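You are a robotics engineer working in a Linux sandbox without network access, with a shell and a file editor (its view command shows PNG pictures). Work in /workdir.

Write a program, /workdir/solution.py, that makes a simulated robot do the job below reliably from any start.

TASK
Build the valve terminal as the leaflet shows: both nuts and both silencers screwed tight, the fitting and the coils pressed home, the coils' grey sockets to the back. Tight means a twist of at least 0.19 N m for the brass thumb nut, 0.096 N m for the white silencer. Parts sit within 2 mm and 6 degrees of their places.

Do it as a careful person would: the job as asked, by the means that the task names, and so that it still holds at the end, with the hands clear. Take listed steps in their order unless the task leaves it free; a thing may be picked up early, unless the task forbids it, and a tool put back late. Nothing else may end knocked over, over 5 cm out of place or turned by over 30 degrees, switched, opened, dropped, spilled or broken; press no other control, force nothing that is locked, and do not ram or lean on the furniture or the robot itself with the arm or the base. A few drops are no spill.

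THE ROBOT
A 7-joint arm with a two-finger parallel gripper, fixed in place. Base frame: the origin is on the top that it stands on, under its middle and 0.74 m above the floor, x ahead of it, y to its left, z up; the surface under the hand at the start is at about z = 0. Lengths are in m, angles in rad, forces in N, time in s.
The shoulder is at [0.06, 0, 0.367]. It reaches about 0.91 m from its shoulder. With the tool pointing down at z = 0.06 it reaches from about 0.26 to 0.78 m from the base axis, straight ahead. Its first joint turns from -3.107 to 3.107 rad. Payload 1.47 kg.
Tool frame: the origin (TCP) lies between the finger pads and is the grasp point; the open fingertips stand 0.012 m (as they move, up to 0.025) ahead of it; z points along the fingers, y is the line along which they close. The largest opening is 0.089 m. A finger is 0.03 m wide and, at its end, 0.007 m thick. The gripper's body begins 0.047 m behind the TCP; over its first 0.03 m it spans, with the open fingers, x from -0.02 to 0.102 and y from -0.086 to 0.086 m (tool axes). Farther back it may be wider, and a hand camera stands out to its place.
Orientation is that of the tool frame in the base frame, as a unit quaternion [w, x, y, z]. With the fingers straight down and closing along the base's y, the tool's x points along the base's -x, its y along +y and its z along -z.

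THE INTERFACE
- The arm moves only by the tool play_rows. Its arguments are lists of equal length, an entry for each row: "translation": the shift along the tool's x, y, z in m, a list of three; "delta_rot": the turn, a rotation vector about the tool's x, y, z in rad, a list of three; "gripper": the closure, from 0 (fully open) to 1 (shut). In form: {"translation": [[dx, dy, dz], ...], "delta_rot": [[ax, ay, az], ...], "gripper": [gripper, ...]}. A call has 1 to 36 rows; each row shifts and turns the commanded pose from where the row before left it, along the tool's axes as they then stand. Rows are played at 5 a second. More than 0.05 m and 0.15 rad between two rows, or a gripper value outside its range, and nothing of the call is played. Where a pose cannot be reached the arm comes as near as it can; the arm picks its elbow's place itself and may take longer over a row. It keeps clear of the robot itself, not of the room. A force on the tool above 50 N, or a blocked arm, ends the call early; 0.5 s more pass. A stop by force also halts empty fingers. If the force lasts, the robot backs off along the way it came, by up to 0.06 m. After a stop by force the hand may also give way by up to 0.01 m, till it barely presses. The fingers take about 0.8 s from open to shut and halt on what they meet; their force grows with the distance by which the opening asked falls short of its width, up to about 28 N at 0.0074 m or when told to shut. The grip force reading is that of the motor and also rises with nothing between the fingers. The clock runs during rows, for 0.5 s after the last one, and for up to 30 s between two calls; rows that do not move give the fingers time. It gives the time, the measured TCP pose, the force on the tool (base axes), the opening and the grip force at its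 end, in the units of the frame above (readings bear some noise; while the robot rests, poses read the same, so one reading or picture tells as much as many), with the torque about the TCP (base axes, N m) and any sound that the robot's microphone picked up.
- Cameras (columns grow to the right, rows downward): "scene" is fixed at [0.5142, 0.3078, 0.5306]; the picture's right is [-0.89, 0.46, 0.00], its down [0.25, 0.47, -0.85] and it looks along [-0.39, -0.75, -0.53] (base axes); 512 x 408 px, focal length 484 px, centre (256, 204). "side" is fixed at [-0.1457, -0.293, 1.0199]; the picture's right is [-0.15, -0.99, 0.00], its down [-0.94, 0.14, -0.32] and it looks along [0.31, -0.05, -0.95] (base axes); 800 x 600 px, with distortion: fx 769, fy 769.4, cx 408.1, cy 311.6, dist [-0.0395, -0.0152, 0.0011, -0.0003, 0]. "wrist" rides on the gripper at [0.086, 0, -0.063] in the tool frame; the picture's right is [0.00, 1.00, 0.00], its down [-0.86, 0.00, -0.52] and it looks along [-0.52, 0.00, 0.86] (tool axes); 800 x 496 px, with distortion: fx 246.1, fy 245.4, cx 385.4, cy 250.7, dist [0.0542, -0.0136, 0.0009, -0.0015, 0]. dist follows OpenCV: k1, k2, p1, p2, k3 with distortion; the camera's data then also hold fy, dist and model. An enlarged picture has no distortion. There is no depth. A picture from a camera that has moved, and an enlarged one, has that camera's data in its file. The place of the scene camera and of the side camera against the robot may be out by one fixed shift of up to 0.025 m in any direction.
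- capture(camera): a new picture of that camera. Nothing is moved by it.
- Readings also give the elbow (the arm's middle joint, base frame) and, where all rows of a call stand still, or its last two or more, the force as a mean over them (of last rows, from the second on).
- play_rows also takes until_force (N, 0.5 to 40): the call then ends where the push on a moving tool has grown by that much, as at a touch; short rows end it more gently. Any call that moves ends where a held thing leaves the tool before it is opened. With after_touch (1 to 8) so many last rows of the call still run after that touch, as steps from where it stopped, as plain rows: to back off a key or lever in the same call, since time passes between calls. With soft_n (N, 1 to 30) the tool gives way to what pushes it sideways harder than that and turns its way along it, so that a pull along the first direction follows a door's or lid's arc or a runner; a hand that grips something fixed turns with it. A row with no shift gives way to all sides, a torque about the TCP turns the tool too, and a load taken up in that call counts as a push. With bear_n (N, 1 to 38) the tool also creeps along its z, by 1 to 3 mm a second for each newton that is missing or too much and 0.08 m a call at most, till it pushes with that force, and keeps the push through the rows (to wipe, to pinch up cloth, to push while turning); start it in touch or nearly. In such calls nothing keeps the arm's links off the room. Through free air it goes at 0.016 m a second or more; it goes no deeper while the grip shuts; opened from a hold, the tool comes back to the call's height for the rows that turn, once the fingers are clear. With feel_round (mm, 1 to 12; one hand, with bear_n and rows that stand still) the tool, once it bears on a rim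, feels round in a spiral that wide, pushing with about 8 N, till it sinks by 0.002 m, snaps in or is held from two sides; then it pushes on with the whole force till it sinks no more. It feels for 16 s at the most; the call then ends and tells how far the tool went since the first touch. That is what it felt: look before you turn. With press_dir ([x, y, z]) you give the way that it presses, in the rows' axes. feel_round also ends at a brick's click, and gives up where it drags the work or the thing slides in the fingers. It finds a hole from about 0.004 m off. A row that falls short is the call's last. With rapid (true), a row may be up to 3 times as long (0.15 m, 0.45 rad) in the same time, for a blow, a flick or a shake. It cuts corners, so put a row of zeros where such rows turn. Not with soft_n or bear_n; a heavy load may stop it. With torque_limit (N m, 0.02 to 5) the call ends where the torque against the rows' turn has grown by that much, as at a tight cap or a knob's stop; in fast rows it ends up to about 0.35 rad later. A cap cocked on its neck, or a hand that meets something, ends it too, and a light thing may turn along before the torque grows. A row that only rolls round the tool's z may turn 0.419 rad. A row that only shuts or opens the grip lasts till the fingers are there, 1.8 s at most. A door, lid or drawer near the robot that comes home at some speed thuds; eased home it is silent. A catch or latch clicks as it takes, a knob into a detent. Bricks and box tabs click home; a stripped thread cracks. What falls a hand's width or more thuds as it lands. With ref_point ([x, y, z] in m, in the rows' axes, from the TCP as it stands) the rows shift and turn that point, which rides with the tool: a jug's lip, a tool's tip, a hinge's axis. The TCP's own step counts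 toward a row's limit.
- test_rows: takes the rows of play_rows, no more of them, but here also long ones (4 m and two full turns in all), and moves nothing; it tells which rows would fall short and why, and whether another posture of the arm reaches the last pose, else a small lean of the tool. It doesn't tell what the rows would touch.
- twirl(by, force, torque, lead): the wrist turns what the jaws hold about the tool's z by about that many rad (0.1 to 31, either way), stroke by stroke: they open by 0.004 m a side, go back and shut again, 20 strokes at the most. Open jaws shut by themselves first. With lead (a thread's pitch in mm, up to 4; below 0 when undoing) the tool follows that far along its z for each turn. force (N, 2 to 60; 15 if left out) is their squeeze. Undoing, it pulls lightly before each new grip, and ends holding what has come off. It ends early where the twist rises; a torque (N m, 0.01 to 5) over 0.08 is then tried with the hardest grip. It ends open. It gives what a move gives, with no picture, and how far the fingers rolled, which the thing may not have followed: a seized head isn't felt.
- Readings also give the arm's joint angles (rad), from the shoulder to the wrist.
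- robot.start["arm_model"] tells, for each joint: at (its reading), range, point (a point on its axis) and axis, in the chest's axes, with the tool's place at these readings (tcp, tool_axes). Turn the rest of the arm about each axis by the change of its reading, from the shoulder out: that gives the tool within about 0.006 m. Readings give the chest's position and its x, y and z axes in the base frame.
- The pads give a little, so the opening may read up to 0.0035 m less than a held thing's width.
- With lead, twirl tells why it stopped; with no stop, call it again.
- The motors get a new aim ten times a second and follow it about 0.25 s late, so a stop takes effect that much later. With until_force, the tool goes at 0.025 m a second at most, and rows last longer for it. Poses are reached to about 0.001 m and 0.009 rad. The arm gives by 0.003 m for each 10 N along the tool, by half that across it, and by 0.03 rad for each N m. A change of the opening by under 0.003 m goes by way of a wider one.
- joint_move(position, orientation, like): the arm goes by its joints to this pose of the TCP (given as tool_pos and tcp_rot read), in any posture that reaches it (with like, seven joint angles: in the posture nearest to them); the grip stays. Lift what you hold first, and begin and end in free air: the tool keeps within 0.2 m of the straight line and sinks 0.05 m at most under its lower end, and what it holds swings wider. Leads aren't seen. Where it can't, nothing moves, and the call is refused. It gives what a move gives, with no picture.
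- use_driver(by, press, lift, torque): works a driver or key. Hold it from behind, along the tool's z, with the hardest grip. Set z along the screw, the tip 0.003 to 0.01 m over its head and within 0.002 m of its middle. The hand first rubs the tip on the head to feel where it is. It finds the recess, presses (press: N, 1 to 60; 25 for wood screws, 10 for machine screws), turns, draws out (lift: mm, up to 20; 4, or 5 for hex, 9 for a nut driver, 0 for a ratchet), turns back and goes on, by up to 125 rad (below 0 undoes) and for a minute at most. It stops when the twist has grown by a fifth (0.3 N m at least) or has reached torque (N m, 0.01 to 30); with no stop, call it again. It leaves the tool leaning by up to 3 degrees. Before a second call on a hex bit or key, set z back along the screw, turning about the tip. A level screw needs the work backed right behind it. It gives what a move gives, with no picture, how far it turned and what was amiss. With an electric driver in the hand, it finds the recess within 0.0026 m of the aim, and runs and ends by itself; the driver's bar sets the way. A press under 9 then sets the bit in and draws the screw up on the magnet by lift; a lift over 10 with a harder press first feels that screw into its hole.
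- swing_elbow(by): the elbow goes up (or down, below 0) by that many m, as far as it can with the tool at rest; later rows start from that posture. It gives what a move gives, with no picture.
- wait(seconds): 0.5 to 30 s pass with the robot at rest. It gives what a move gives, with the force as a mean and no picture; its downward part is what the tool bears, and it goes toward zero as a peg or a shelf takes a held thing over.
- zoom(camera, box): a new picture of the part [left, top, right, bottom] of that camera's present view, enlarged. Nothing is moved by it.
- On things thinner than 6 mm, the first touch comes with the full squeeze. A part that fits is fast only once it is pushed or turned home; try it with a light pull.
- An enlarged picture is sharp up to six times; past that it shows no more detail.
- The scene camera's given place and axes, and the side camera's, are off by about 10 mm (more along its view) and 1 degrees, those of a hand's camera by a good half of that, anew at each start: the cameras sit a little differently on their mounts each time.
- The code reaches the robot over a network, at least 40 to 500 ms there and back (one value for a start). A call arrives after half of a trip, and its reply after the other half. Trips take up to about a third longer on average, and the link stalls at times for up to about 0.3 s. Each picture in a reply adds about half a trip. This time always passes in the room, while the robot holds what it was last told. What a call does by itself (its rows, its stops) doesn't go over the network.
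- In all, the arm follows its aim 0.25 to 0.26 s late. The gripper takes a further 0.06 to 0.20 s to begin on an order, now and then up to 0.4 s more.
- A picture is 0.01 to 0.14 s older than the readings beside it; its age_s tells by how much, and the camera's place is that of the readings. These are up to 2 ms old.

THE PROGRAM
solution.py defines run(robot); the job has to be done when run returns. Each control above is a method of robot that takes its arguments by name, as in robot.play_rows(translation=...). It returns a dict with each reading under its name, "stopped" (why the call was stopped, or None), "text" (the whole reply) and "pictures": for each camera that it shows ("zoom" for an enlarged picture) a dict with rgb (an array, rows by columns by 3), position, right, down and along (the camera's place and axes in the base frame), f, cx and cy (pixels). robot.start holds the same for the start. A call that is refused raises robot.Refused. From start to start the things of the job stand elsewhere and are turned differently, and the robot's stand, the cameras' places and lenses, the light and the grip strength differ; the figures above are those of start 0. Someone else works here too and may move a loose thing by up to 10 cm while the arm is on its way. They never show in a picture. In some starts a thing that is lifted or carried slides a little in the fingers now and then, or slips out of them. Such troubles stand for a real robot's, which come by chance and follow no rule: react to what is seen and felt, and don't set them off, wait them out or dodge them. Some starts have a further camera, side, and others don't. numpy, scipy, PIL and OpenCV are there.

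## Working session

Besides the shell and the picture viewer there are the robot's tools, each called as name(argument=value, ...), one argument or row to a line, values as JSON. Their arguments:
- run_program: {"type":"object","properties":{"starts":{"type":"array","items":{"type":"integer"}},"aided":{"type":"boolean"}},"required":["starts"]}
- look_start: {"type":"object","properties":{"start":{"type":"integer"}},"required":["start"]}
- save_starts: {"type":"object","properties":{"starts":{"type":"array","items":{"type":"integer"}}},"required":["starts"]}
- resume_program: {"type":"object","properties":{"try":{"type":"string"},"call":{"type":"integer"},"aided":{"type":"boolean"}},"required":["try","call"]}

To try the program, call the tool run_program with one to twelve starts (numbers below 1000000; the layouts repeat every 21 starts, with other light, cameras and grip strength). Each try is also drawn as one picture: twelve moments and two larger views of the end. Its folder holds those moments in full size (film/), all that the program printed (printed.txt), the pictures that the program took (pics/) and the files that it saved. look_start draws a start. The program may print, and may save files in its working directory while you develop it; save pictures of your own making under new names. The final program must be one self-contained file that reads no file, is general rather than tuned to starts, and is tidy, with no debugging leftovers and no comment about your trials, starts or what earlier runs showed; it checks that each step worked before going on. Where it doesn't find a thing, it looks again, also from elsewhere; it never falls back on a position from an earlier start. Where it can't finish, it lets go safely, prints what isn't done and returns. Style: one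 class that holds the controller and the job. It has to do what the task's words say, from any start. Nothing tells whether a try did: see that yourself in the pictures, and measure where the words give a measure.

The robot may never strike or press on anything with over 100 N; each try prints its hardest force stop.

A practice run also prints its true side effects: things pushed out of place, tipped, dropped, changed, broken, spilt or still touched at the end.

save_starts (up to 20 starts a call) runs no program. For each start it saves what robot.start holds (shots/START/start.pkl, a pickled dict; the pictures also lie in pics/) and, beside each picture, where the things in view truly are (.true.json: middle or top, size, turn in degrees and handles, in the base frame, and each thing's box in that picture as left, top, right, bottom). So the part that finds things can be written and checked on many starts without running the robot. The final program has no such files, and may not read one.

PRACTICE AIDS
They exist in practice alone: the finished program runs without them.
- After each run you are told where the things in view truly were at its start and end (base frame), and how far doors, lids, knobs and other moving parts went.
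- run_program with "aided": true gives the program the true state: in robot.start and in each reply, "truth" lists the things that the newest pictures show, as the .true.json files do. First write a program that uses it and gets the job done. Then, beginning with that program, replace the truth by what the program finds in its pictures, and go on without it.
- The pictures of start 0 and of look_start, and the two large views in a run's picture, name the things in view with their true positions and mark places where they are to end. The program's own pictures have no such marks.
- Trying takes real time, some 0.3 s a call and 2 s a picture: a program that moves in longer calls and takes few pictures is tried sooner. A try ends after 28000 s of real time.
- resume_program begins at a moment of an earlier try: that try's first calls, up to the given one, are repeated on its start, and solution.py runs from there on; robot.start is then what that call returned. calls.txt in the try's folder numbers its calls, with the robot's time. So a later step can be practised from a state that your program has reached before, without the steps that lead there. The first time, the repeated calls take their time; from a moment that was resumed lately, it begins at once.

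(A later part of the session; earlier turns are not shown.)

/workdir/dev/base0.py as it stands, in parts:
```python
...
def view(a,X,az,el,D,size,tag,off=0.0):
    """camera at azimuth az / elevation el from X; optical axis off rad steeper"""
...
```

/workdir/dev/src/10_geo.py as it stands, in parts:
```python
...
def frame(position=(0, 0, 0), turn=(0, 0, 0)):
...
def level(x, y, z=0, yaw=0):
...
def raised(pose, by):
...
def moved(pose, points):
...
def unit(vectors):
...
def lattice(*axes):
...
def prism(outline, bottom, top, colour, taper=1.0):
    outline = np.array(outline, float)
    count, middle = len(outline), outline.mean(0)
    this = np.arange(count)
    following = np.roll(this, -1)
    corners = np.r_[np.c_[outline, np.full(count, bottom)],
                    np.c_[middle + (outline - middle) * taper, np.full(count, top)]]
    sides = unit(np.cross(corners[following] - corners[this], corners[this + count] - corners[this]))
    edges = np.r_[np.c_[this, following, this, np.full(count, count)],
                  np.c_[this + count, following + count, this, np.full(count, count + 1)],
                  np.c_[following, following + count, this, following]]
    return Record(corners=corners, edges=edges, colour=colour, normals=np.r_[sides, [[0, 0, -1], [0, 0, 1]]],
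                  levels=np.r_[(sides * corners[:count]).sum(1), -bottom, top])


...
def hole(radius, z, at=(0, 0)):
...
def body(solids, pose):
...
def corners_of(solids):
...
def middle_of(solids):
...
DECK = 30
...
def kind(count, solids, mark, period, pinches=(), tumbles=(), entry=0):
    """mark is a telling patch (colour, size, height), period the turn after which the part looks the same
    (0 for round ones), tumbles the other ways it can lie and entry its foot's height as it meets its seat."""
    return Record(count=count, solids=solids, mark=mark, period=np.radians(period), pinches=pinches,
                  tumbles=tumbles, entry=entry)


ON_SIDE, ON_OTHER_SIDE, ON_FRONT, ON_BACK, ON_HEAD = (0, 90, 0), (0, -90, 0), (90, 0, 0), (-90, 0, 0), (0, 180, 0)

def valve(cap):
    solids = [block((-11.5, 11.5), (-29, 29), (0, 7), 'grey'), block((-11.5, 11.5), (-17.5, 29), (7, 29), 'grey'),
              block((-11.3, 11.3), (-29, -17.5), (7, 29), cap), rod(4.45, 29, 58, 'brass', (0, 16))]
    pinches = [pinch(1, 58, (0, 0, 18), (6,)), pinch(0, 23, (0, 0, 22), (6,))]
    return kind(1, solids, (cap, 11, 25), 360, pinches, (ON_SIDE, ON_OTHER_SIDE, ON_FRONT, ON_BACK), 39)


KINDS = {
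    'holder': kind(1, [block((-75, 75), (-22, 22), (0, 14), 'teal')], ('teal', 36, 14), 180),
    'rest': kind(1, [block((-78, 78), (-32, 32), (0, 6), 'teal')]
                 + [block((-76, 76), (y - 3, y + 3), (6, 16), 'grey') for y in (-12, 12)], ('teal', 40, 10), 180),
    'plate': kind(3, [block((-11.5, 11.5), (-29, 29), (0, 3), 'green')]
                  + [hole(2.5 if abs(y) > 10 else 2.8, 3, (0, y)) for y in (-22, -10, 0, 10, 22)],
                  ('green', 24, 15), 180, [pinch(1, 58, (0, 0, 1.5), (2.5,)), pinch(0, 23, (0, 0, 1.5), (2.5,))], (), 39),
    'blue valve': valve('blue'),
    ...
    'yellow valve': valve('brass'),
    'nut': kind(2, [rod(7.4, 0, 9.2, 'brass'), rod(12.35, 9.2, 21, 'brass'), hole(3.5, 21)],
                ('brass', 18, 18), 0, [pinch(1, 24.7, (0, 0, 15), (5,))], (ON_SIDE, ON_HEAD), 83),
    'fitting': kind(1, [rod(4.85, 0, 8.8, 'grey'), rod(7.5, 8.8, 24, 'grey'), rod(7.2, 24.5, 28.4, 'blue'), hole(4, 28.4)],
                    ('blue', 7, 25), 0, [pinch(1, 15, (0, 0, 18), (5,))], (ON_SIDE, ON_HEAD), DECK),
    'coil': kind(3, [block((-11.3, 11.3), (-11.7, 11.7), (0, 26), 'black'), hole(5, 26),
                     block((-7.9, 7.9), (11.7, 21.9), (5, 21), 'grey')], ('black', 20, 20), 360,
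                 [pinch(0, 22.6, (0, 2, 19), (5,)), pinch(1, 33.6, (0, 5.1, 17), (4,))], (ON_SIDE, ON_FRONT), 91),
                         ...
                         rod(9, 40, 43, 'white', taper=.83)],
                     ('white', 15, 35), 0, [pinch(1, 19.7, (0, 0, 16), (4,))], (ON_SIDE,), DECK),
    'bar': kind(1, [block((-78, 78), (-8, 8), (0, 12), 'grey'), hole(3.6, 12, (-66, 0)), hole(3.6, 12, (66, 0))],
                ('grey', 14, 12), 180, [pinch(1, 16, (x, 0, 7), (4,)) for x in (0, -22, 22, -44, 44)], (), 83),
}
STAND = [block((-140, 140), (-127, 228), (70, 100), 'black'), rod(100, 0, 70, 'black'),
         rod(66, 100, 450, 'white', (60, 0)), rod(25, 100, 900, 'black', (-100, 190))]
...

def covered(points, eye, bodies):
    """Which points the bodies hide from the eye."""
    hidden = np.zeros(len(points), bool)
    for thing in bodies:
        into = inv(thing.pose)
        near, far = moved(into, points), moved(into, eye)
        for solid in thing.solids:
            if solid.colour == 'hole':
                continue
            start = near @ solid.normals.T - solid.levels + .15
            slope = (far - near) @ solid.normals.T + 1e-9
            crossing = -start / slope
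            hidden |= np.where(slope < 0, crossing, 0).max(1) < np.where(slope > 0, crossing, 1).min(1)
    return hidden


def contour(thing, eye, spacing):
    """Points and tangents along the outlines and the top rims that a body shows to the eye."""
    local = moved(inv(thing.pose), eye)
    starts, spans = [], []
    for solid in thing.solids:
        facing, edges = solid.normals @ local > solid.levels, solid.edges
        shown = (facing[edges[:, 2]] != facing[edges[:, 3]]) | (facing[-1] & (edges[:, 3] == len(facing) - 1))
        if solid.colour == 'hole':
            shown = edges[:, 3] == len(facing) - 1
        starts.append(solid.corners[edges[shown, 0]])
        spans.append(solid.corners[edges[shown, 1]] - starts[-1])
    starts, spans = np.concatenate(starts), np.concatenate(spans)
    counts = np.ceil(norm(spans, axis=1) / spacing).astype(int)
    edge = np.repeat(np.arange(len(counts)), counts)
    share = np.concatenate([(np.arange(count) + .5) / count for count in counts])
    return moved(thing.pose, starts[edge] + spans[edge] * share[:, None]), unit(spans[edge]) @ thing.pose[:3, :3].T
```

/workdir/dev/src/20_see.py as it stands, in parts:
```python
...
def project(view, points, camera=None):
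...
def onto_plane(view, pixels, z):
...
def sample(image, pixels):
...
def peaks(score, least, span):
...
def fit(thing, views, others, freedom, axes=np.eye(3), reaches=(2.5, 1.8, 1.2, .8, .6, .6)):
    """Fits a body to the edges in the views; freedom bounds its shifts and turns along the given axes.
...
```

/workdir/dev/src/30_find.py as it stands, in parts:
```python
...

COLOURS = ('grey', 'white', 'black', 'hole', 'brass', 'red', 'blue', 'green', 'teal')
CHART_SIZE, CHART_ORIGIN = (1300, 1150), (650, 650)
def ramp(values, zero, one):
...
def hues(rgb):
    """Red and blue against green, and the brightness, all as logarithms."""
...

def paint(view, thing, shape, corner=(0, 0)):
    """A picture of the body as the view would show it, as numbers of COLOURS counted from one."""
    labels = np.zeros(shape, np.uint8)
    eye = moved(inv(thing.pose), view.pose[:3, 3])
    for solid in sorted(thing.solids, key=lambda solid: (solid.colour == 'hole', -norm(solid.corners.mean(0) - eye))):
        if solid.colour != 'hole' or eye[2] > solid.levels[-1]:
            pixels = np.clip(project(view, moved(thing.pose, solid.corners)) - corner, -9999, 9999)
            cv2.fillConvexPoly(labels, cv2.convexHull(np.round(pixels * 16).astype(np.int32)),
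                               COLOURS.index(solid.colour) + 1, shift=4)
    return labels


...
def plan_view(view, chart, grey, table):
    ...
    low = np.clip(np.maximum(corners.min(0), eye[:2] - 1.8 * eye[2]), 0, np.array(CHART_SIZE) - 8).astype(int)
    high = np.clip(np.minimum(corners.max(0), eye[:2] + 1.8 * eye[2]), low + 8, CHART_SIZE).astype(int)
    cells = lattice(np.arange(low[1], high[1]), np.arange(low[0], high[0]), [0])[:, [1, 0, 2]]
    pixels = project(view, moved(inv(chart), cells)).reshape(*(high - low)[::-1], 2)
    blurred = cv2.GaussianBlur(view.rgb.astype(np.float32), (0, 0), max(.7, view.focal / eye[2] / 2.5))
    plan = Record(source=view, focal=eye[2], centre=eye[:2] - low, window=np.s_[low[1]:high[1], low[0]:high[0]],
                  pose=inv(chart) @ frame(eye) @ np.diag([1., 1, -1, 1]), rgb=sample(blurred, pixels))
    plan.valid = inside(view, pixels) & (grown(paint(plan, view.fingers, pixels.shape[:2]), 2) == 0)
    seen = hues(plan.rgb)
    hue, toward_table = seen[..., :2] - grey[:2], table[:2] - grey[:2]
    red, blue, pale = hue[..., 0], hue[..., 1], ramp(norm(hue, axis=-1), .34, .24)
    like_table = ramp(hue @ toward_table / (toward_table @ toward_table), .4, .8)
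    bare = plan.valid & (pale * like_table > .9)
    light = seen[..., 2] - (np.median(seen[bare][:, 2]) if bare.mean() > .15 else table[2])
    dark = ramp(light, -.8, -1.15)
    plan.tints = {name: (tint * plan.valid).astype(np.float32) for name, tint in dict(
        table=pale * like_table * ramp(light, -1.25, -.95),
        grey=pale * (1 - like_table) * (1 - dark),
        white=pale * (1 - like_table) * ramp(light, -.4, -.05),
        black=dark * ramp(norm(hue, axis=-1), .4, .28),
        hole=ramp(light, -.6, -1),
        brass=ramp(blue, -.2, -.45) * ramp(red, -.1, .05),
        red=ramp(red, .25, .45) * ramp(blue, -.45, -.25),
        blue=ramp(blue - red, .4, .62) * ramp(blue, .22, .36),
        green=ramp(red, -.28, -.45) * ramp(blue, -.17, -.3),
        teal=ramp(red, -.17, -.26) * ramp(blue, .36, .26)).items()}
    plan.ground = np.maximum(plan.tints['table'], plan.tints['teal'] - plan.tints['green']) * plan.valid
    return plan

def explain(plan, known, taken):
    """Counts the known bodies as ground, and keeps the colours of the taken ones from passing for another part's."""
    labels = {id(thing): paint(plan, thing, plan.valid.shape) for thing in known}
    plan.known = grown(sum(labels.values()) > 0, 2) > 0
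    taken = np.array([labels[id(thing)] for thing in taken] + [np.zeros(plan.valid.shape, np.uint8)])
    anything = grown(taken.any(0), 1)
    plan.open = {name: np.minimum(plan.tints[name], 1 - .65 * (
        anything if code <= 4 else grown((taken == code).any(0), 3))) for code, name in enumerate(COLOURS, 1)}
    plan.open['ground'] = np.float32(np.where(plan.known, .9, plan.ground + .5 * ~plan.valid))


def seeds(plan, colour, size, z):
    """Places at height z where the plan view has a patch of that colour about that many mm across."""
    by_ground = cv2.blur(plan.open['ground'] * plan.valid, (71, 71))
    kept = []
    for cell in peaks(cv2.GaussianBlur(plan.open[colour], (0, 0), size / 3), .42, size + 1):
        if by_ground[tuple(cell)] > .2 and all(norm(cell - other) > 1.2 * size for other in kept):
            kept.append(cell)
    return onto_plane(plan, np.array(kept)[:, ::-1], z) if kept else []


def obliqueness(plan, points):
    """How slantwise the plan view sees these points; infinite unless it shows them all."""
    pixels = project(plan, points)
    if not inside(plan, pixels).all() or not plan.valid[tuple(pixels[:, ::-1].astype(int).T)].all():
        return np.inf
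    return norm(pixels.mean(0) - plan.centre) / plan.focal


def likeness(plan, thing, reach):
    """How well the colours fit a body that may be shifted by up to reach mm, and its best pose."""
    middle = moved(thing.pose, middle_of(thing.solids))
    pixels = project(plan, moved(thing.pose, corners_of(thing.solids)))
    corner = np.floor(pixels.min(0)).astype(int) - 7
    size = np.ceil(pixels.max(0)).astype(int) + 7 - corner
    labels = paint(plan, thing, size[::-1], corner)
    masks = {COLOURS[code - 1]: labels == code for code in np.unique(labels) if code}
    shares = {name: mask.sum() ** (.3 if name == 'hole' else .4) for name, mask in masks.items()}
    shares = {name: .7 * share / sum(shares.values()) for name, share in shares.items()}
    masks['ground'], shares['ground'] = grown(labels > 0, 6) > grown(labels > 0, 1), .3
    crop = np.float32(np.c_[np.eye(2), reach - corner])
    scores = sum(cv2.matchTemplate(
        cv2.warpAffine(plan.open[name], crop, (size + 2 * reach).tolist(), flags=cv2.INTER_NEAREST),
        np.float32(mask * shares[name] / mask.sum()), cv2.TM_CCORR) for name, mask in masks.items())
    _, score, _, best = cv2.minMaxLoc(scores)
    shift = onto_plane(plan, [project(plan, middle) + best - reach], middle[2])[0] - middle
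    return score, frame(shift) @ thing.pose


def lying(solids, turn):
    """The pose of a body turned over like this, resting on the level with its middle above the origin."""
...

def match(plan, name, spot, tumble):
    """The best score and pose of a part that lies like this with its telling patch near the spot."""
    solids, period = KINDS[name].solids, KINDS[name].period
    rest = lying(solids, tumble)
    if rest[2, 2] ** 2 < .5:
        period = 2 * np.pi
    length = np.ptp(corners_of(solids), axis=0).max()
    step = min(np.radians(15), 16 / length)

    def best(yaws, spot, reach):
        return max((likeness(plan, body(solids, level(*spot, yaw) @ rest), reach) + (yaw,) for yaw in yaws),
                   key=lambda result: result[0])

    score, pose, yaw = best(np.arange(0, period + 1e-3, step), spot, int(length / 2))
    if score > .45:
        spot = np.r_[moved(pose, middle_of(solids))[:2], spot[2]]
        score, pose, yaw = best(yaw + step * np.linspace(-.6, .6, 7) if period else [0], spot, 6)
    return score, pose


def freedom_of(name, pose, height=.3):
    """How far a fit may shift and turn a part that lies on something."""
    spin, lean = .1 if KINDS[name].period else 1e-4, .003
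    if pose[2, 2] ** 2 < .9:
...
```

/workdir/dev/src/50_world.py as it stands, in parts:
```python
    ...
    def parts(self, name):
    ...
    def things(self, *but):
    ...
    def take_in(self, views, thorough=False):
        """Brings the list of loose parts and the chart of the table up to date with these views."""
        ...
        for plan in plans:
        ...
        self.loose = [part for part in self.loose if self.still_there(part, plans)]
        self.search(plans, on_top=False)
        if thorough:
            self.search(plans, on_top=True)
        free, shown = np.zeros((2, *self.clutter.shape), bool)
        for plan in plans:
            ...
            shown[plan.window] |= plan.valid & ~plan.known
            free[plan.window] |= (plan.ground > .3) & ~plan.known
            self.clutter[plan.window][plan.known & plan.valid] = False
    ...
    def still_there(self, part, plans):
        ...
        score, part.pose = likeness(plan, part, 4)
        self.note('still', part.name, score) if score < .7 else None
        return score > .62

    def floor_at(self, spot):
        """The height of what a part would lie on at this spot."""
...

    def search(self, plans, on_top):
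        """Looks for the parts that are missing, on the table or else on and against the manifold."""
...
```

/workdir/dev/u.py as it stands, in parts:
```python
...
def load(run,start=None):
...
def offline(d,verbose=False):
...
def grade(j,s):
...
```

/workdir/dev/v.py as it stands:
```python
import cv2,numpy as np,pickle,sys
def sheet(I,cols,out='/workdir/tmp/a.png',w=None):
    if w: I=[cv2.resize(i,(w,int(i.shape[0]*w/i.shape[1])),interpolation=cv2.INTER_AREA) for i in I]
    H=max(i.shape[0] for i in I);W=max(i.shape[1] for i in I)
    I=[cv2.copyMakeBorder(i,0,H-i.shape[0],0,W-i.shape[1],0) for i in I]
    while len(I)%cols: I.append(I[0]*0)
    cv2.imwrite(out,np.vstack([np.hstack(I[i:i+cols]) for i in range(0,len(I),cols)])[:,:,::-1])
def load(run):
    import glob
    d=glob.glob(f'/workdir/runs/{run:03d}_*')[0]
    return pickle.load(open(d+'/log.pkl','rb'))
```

```bash
cd /workdir; python3 - <<'E'
p='/workdir/dev/src/10_geo.py'; s=open(p).read()
for a,b in [("(cap, 11, 25)","(cap, 11, (0, -23, 22), 9)"),("('teal', 36, 14)","('teal', 34, (0, 0, 14), 60)"),("('teal', 40, 10)","('teal', 46, (0, 0, 10), 55)"),
 ("('green', 24, 15)","('green', 22, (0, 0, 3), 20)"),("('brass', 18, 18)","('brass', 18, (0, 0, 16), 8)"),("('blue', 8, 25)","x"),("('blue', 7, 25)","('blue', 9, (0, 0, 27), 7)"),("('black', 20, 20)","('black', 20, (0, 0, 16), 10)"),
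 ("('white', 15, 35)","('white', 15, (0, 0, 36), 10)"),("('grey', 14, 12)","('grey', 14, (0, 0, 12), 70)"),
 ("hole(3.5, 21)]","hole(3.5, 21), hole(3.5, 0)]"),("(ON_SIDE, ON_HEAD), DECK)","(ON_SIDE,), DECK)"),("hole(5, 26),","hole(5, 26), hole(5, 0),"),
 ("mark is a telling patch (colour, size, height)","mark is a telling patch (colour, size, place, leeway)")]:
    s=s.replace(a,b)
open(p,'w').write(s)
p='/workdir/dev/src/30_find.py'; s=open(p).read()
a=s.index("def paint("); b=s.index("    seen = hues(plan.rgb)")
s=s[:a]+'''def paint(view, things, shape, corner=(0, 0)):
    """A picture of the bodies as the view would show them, as numbers of COLOURS counted from one."""
    labels = np.zeros(shape, np.uint8)
    for thing in things:
        eye = moved(inv(thing.pose), view.pose[:3, 3])
        for solid in sorted(thing.solids, key=lambda solid: (solid.colour == 'hole', -norm(solid.middle - eye))):
            if solid.colour != 'hole' or (eye[2] > solid.middle[2]) == (solid.middle[2] > 1):
                pixels = np.clip(project(view, moved(thing.pose, solid.corners)) - corner, -9999, 9999)
                cv2.fillConvexPoly(labels, cv2.convexHull(np.round(pixels * 16).astype(np.int32)),
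                                   COLOURS.index(solid.colour) + 1, shift=4)
    return labels


def disc(radius):
    return cv2.getStructuringElement(cv2.MORPH_ELLIPSE, (2 * radius + 1, 2 * radius + 1))


def grown(mask, by):
    return cv2.dilate(mask.astype(np.uint8), disc(by)) > 0


def plan_view(view, chart, grey, table):
    """The view redrawn from straight above on the chart's millimetre grid, split into colours."""
    height, width = view.rgb.shape[:2]
    corners = moved(chart, onto_plane(view, [(0, 0), (width, 0), (0, height), (width, height)], 0))[:, :2]
    eye = moved(chart, view.pose[:3, 3])
    low = np.clip(np.maximum(corners.min(0), eye[:2] - 150 - eye[2] / 2), 0, np.array(CHART_SIZE) - 8).astype(int)
    high = np.clip(np.minimum(corners.max(0), eye[:2] + 150 + eye[2] / 2), low + 8, CHART_SIZE).astype(int)
    lens = np.array([[view.focal, 0, view.centre[0], 0], [0, view.focal, view.centre[1], 0], [0, 0, 1, 0]])
    homography = (lens @ inv(chart @ view.pose) @ level(*low))[:, [0, 1, 3]]

    def redrawn(image):
        return cv2.warpPerspective(image, homography, (high - low).tolist(),
                                   flags=cv2.INTER_LINEAR | cv2.WARP_INVERSE_MAP)

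    blurred = cv2.GaussianBlur(view.rgb.astype(np.float32), (0, 0), max(.7, view.focal / eye[2] / 2.5))
    plan = Record(source=view, focal=eye[2], centre=eye[:2] - low, window=np.s_[low[1]:high[1], low[0]:high[0]],
                  pose=inv(chart) @ frame(eye) @ np.diag([1., 1, -1, 1]), rgb=redrawn(blurred))
    plan.valid = redrawn(np.uint8(~grown(paint(view, [view.fingers], (height, width)), 5)) * 255) == 255
'''+s[b:]
s=s.replace("hue, toward_table = seen[..., :2] - grey[:2], table[:2] - grey[:2]","hue, toward_table = seen[..., :2] - np.float32(grey[:2]), np.float32(table - grey)[:2]")
s=s.replace("""    red, blue, pale = hue[..., 0], hue[..., 1], ramp(norm(hue, axis=-1), .34, .24)
""","""    red, blue = hue[..., 0], hue[..., 1]
    pale = ramp(np.hypot(red, blue), .34, .24)
""").replace("dark * ramp(norm(hue, axis=-1), .4, .28)","dark * ramp(np.hypot(red, blue), .4, .28)")
s=s.replace("(np.median(seen[bare][:, 2]) if bare.mean() > .15 else table[2])","np.float32(np.median(seen[..., 2][bare]) if bare.mean() > .1 else table[2])")
a=s.index("def explain("); b=s.index("def obliqueness")
s=s[:a]+'''def explain(plan, known, taken):
    """Counts the known bodies as ground, and keeps the colours of the taken ones from passing for another part's."""
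    plan.known = grown(paint(plan, known, plan.valid.shape), 2)
    labels = paint(plan, taken, plan.valid.shape)
    plan.open = {'ground': plan.ground + np.float32(.5) * ~plan.valid}
    plan.open['ground'][plan.known] = .95
    for code, name in enumerate(COLOURS, 1):
        plan.open[name] = plan.tints[name].copy()
        plan.open[name][grown(labels, 1) if name in NEUTRAL else grown(labels == code, 3)] *= .35


def seeds(plan, colour, size):
    """Pixels where the plan view has a patch of that colour, about that many mm across, with ground around it."""
    angles = np.arange(24) * np.pi / 12
    kept = []
    for pixel in peaks(cv2.GaussianBlur(plan.open[colour], (0, 0), size / 3), .42, size + 1)[:, ::-1]:
        ring = pixel + (10 + size) * np.c_[np.cos(angles), np.sin(angles)]
        if sample(plan.open['ground'], ring[None]).mean() > .5 and all(
                norm(pixel - other) > 1.2 * size for other in kept):
            kept.append(pixel)
    return kept


'''+s[b:]
s=s.replace("COLOURS = ('grey', 'white', 'black', 'hole', 'brass', 'red', 'blue', 'green', 'teal')","NEUTRAL = ('grey', 'white', 'black', 'hole')\nCOLOURS = NEUTRAL + ('brass', 'red', 'blue', 'green', 'teal')")
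a=s.index("    labels = paint(plan, thing, size"); b=s.index("    _, score, _, best")
s=s[:a]+'''    labels = paint(plan, [thing], size[::-1], corner)
    masks = {COLOURS[code - 1]: labels == code for code in np.unique(labels) if code}
    shares = {name: mask.sum() ** (.3 if name == 'hole' else .45) for name, mask in masks.items()}
    shares = {name: share / sum(shares.values()) for name, share in shares.items()}
    masks['ground'], shares['ground'] = grown(labels, 6) & ~grown(labels, 2), 1
    crop = np.float32(np.c_[np.eye(2), reach - corner])
    scores = np.prod([(.1 + .9 * cv2.matchTemplate(
        cv2.warpAffine(plan.open[name], crop, (size + 2 * reach).tolist(), flags=cv2.INTER_NEAREST),
        np.float32(mask / mask.sum()), cv2.TM_CCORR)) ** shares[name] for name, mask in masks.items()], axis=0)
'''+s[b:]
a=s.index("def match("); b=s.index("def freedom_of")
s=s[:a]+'''def match(plan, name, pixel, floor, tumble, reach):
    """The best score and pose of a part that lies like this with its telling patch near the pixel."""
    solids, period = KINDS[name].solids, KINDS[name].period
    rest = raised(lying(solids, tumble), floor)
    mark = moved(rest, KINDS[name].mark[2])
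    if rest[2, 2] ** 2 < .5:
        period = 2 * np.pi
    step = min(np.radians(20), 20 / np.ptp(corners_of(solids), axis=0).max())

    def best(yaws, spot, pivot, reach):
        return max((likeness(plan, body(solids, level(*spot[:2], 0, yaw) @ level(*-pivot[:2]) @ rest), reach) + (yaw,)
                    for yaw in yaws), key=lambda result: result[0])

    score, pose, yaw = best(np.arange(0, period + 1e-3, step), onto_plane(plan, [pixel], mark[2])[0], mark, reach)
    if score > .3:
        yaws = yaw + step * np.linspace(-.6, .6, 7) if period else [0]
        score, pose, yaw = best(yaws, moved(pose, middle_of(solids)), np.zeros(3), 6)
    return score, pose


'''+s[b:]
open(p,'w').write(s)
p='/workdir/dev/src/10_geo.py'; s=open(p).read()
s=s.replace("    return Record(corners=corners, edges=edges, colour=colour, normals=np.r_[sides, [[0, 0, -1], [0, 0, 1]]],\n","    return Record(corners=corners, middle=corners.mean(0), edges=edges, colour=colour,\n                  normals=np.r_[sides, [[0, 0, -1], [0, 0, 1]]],\n")
a=s.index("def covered("); b=s.index("def contour(")
s=s[:a]+'''def covered(points, eye, bodies):
    """Which points the bodies hide from the eye."""
    hidden = np.zeros(len(points), bool)
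    sight = unit(points.mean(0) - eye)
    spread = norm(np.cross(points - eye, sight), axis=1).max()
    for thing in bodies:
        into = inv(thing.pose)
        near, far, line = moved(into, points), moved(into, eye), into[:3, :3] @ sight
        for solid in thing.solids:
            aside = solid.middle - far - line * (line @ (solid.middle - far))
            if solid.colour == 'hole' or norm(aside) > spread + norm(solid.corners[0] - solid.middle):
                continue
            start = near @ solid.normals.T - solid.levels + .15
            slope = (far - near) @ solid.normals.T + 1e-9
            crossing = -start / slope
            hidden |= np.where(slope < 0, crossing, 0).max(1) < np.where(slope > 0, crossing, 1).min(1)
    return hidden


'''+s[b:]
open(p,'w').write(s)

p='/workdir/dev/src/50_world.py'; s=open(p).read()
s=s.replace("""        self.search(plans, on_top=False)
        if thorough:
            self.search(plans, on_top=True)
""","""        for name in FURNITURE:
            self.search(plans, [name], 1)
        self.search(plans, PARTS, 1.3)
        self.search(plans, PARTS, 1.1, tumbled=True)
        if thorough:
            self.search(plans, PARTS, 1.2, tumbled=True, on_top=True)
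""").replace("return score > .62","return score > .5").replace("if score < .7 else","if score < .6 else")
s=s.replace("free[plan.window] |= (plan.ground > .3)","free[plan.window] |= (plan.ground > .3)")
a=s.index("    def search(")
s=s[:a]+'''    def missing(self, name):
        return KINDS[name].count - len(self.parts(name))

    def search(self, plans, names, least, tumbled=False, on_top=False):
        """Looks for those parts that are missing, on the table or else on and against the manifold."""
        names, guesses = [name for name in names if self.missing(name)], []
        for plan in plans if names else []:
            explain(plan, self.things(), self.things(self.manifold) if on_top else self.things())
            for name in names:
                colour, size, mark, reach = KINDS[name].mark
                pixels = seeds(plan, colour, size)
                if on_top:
                    spots = lattice(np.arange(-135, 136, 30), (-45, -15, 15, 45), [DECK + 10])
                    pixels, reach = project(plan, moved(self.manifold.pose, spots)), max(reach, 16)
                for pixel in pixels:
                    spot = onto_plane(plan, [pixel], mark[2])[0]
                    settled = any(merit > 1.4 and norm((moved(part.pose, mark) - spot)[:2]) < reach
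                                  for merit, part in guesses if part.name == name)
                    if not settled and obliqueness(plan, spot + lattice((-15, 15), (-15, 15), [0])) < .85:
                        guesses += self.guess(plan, name, pixel, self.floor_at(spot), tumbled, reach)
        for merit, part in sorted(guesses, key=lambda guess: -guess[0]):
            if merit > least and self.missing(part.name) and not any(
                    overlap(part, other) for other in self.loose + self.mounted if other.name not in FURNITURE):
                self.loose.append(part)
                self.note('found', part.name, merit, part.pose[:3, 3], part.pose[2, 2])

    def guess(self, plan, name, pixel, floor, tumbled, reach):
        """Each way that a part could lie at this pixel, with its merit by colours and edges."""
        kind, guesses = KINDS[name], []
        for tumble in (UPRIGHT, *kind.tumbles) if tumbled else [UPRIGHT]:
            score, pose = match(plan, name, pixel, floor, tumble, reach)
            if score > .48 and obliqueness(plan, moved(pose, corners_of(kind.solids))) < 1:
                pose, support = fit(body(kind.solids, pose), [plan.source], self.things(), freedom_of(name, pose))
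                self.note('guess', name, tumble, pose[:3, 3], score, support)
                guesses.append((score + support - .1 * any(tumble), Record(name=name, solids=kind.solids, pose=pose)))
        return guesses
'''
open(p,'w').write(s)
p='/workdir/dev/src/10_geo.py'; s=open(p).read()
s=s.replace("ON_SIDE, ON_OTHER_SIDE, ON_FRONT, ON_BACK, ON_HEAD = (0, 90, 0), (0, -90, 0), (90, 0, 0), (-90, 0, 0), (0, 180, 0)","UPRIGHT, ON_HEAD = (0, 0, 0), (0, 180, 0)\nON_SIDE, ON_OTHER_SIDE, ON_FRONT, ON_BACK = (0, 90, 0), (0, -90, 0), (90, 0, 0), (-90, 0, 0)")
s=s.replace("STAND = [","FURNITURE = ('holder', 'rest')\nPARTS = [name for name in KINDS if name not in FURNITURE]\nSTAND = [")
s+='''

def overlap(one, other):
    """Whether either body's middle lies in or close by the other."""
    for inner, outer in ((one, other), (other, one)):
        corners = corners_of(outer.solids)
        point = moved(inv(outer.pose) @ inner.pose, middle_of(inner.solids))
        if (point > corners.min(0) - 5).all() and (point < corners.max(0) + 5).all():
            return True
    return False
'''
open(p,'w').write(s)
E
sed -i '1i import os; os.environ["OMP_NUM_THREADS"]=os.environ["OPENBLAS_NUM_THREADS"]="1"; os.environ["MALLOC_TRIM_THRESHOLD_"]="1000000000"' dev/u.py
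cat > tmp/q.py <<'E'
exec(open('/workdir/dev/u.py').read())
for s in map(int,sys.argv[1:]):
    j=offline(load(16,s)); t=time.time(); j.take_in(j.V)
    F=[w for w in j.N if w[0]=='found']; G=[w for w in j.N if w[0]=='guess' and not any(norm(w[3][:2]-f[3][:2])<12 and w[1]==f[1] for f in F)]
    print(s,round(time.time()-t),grade(j,s),'low',sorted([(round(float(w[2]),2),w[1]) for w in F])[:3],'false',sorted([(round(float(w[4]+w[5]),2),w[1]) for w in G if w[1]!='holder'])[-2:],flush=True)
E
(timeout 500 python3 tmp/q.py 1 3 4 5 11 & timeout 500 python3 tmp/q.py 12 14 16 19; wait)
```

```text
1 39 ['MISSING fitting', 'MISSING coil'] low [(1.18, 'rest'), (1.34, 'silencer'), (1.34, 'silencer')] false [(1.01, 'bar')]
12 52 ['coil e144 a90 tilt0/0'] low [(1.13, 'fitting'), (1.21, 'coil'), (1.32, 'rest')] false [(1.0, 'coil'), (1.12, 'bar')]
3 42 ['MISSING fitting'] low [(1.35, 'silencer'), (1.4, 'silencer'), (1.46, 'rest')] false [(1.02, 'coil'), (1.11, 'yellow valve')]
14 52 ['silencer e4 a0 tilt84/65', 'MISSING fitting'] low [(1.14, 'silencer'), (1.29, 'blue valve'), (1.29, 'rest')] false [(1.01, 'bar'), (1.04, 'coil')]
4 46 ['MISSING silencer'] low [(1.16, 'fitting'), (1.21, 'red valve'), (1.31, 'rest')] false [(1.2, 'fitting')]
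16 31 ['MISSING fitting'] low [(1.01, 'rest'), (1.4, 'blue valve'), (1.4, 'silencer')] false [(1.18, 'bar')]
5 29 ['MISSING rest', 'MISSING blue valve', 'MISSING fitting'] low [(1.26, 'holder'), (1.41, 'red valve'), (1.41, 'silencer')] false [(1.37, 'bar'), (1.37, 'bar')]
19 43 ['MISSING fitting'] low [(1.24, 'rest'), (1.38, 'silencer'), (1.41, 'coil')] false [(0.84, 'rest'), (0.86, 'rest')]
11 39 ['holder e7 a0 tilt0/0', 'coil e1 a9 tilt0/0', 'silencer e1 a0 tilt92/93', 'MISSING fitting'] low [(1.16, 'rest'), (1.37, 'red valve'), (1.44, 'holder')] false [(1.07, 'bar'), (1.1, 'coil')]
```

```bash
cd /workdir; ls dev dev/src tmp | head -100; cat mk.sh
```

```text
dev:
base0.py
cal0.py
cal7.npy
core.py
dbg.py
e1.py
e2.py
e3.py
e4.py
e5.py
e6.py
e7.py
e8.py
e9.py
fit0.py
fit1.py
fit2.py
hand0.py
lay.py
src
t_survey.py
u.py
v.py

dev/src:
10_geo.py
20_see.py
30_find.py
40_job.py
50_world.py

tmp:
a.png
b.png
col.pkl
m_scene_0.png
m_scene_10.png
m_side_0.png
m_side_10.png
m_wrist_0.png
m_wrist_10.png
mont.py
prof
q.py
#!/bin/bash
# usage: mk.sh tailfile
cd /workdir; cat dev/src/*.py > dev/core.py; cat dev/core.py dev/dbg.py dev/$1 > solution.py; python3 -m py_compile solution.py && wc -l dev/core.py
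```

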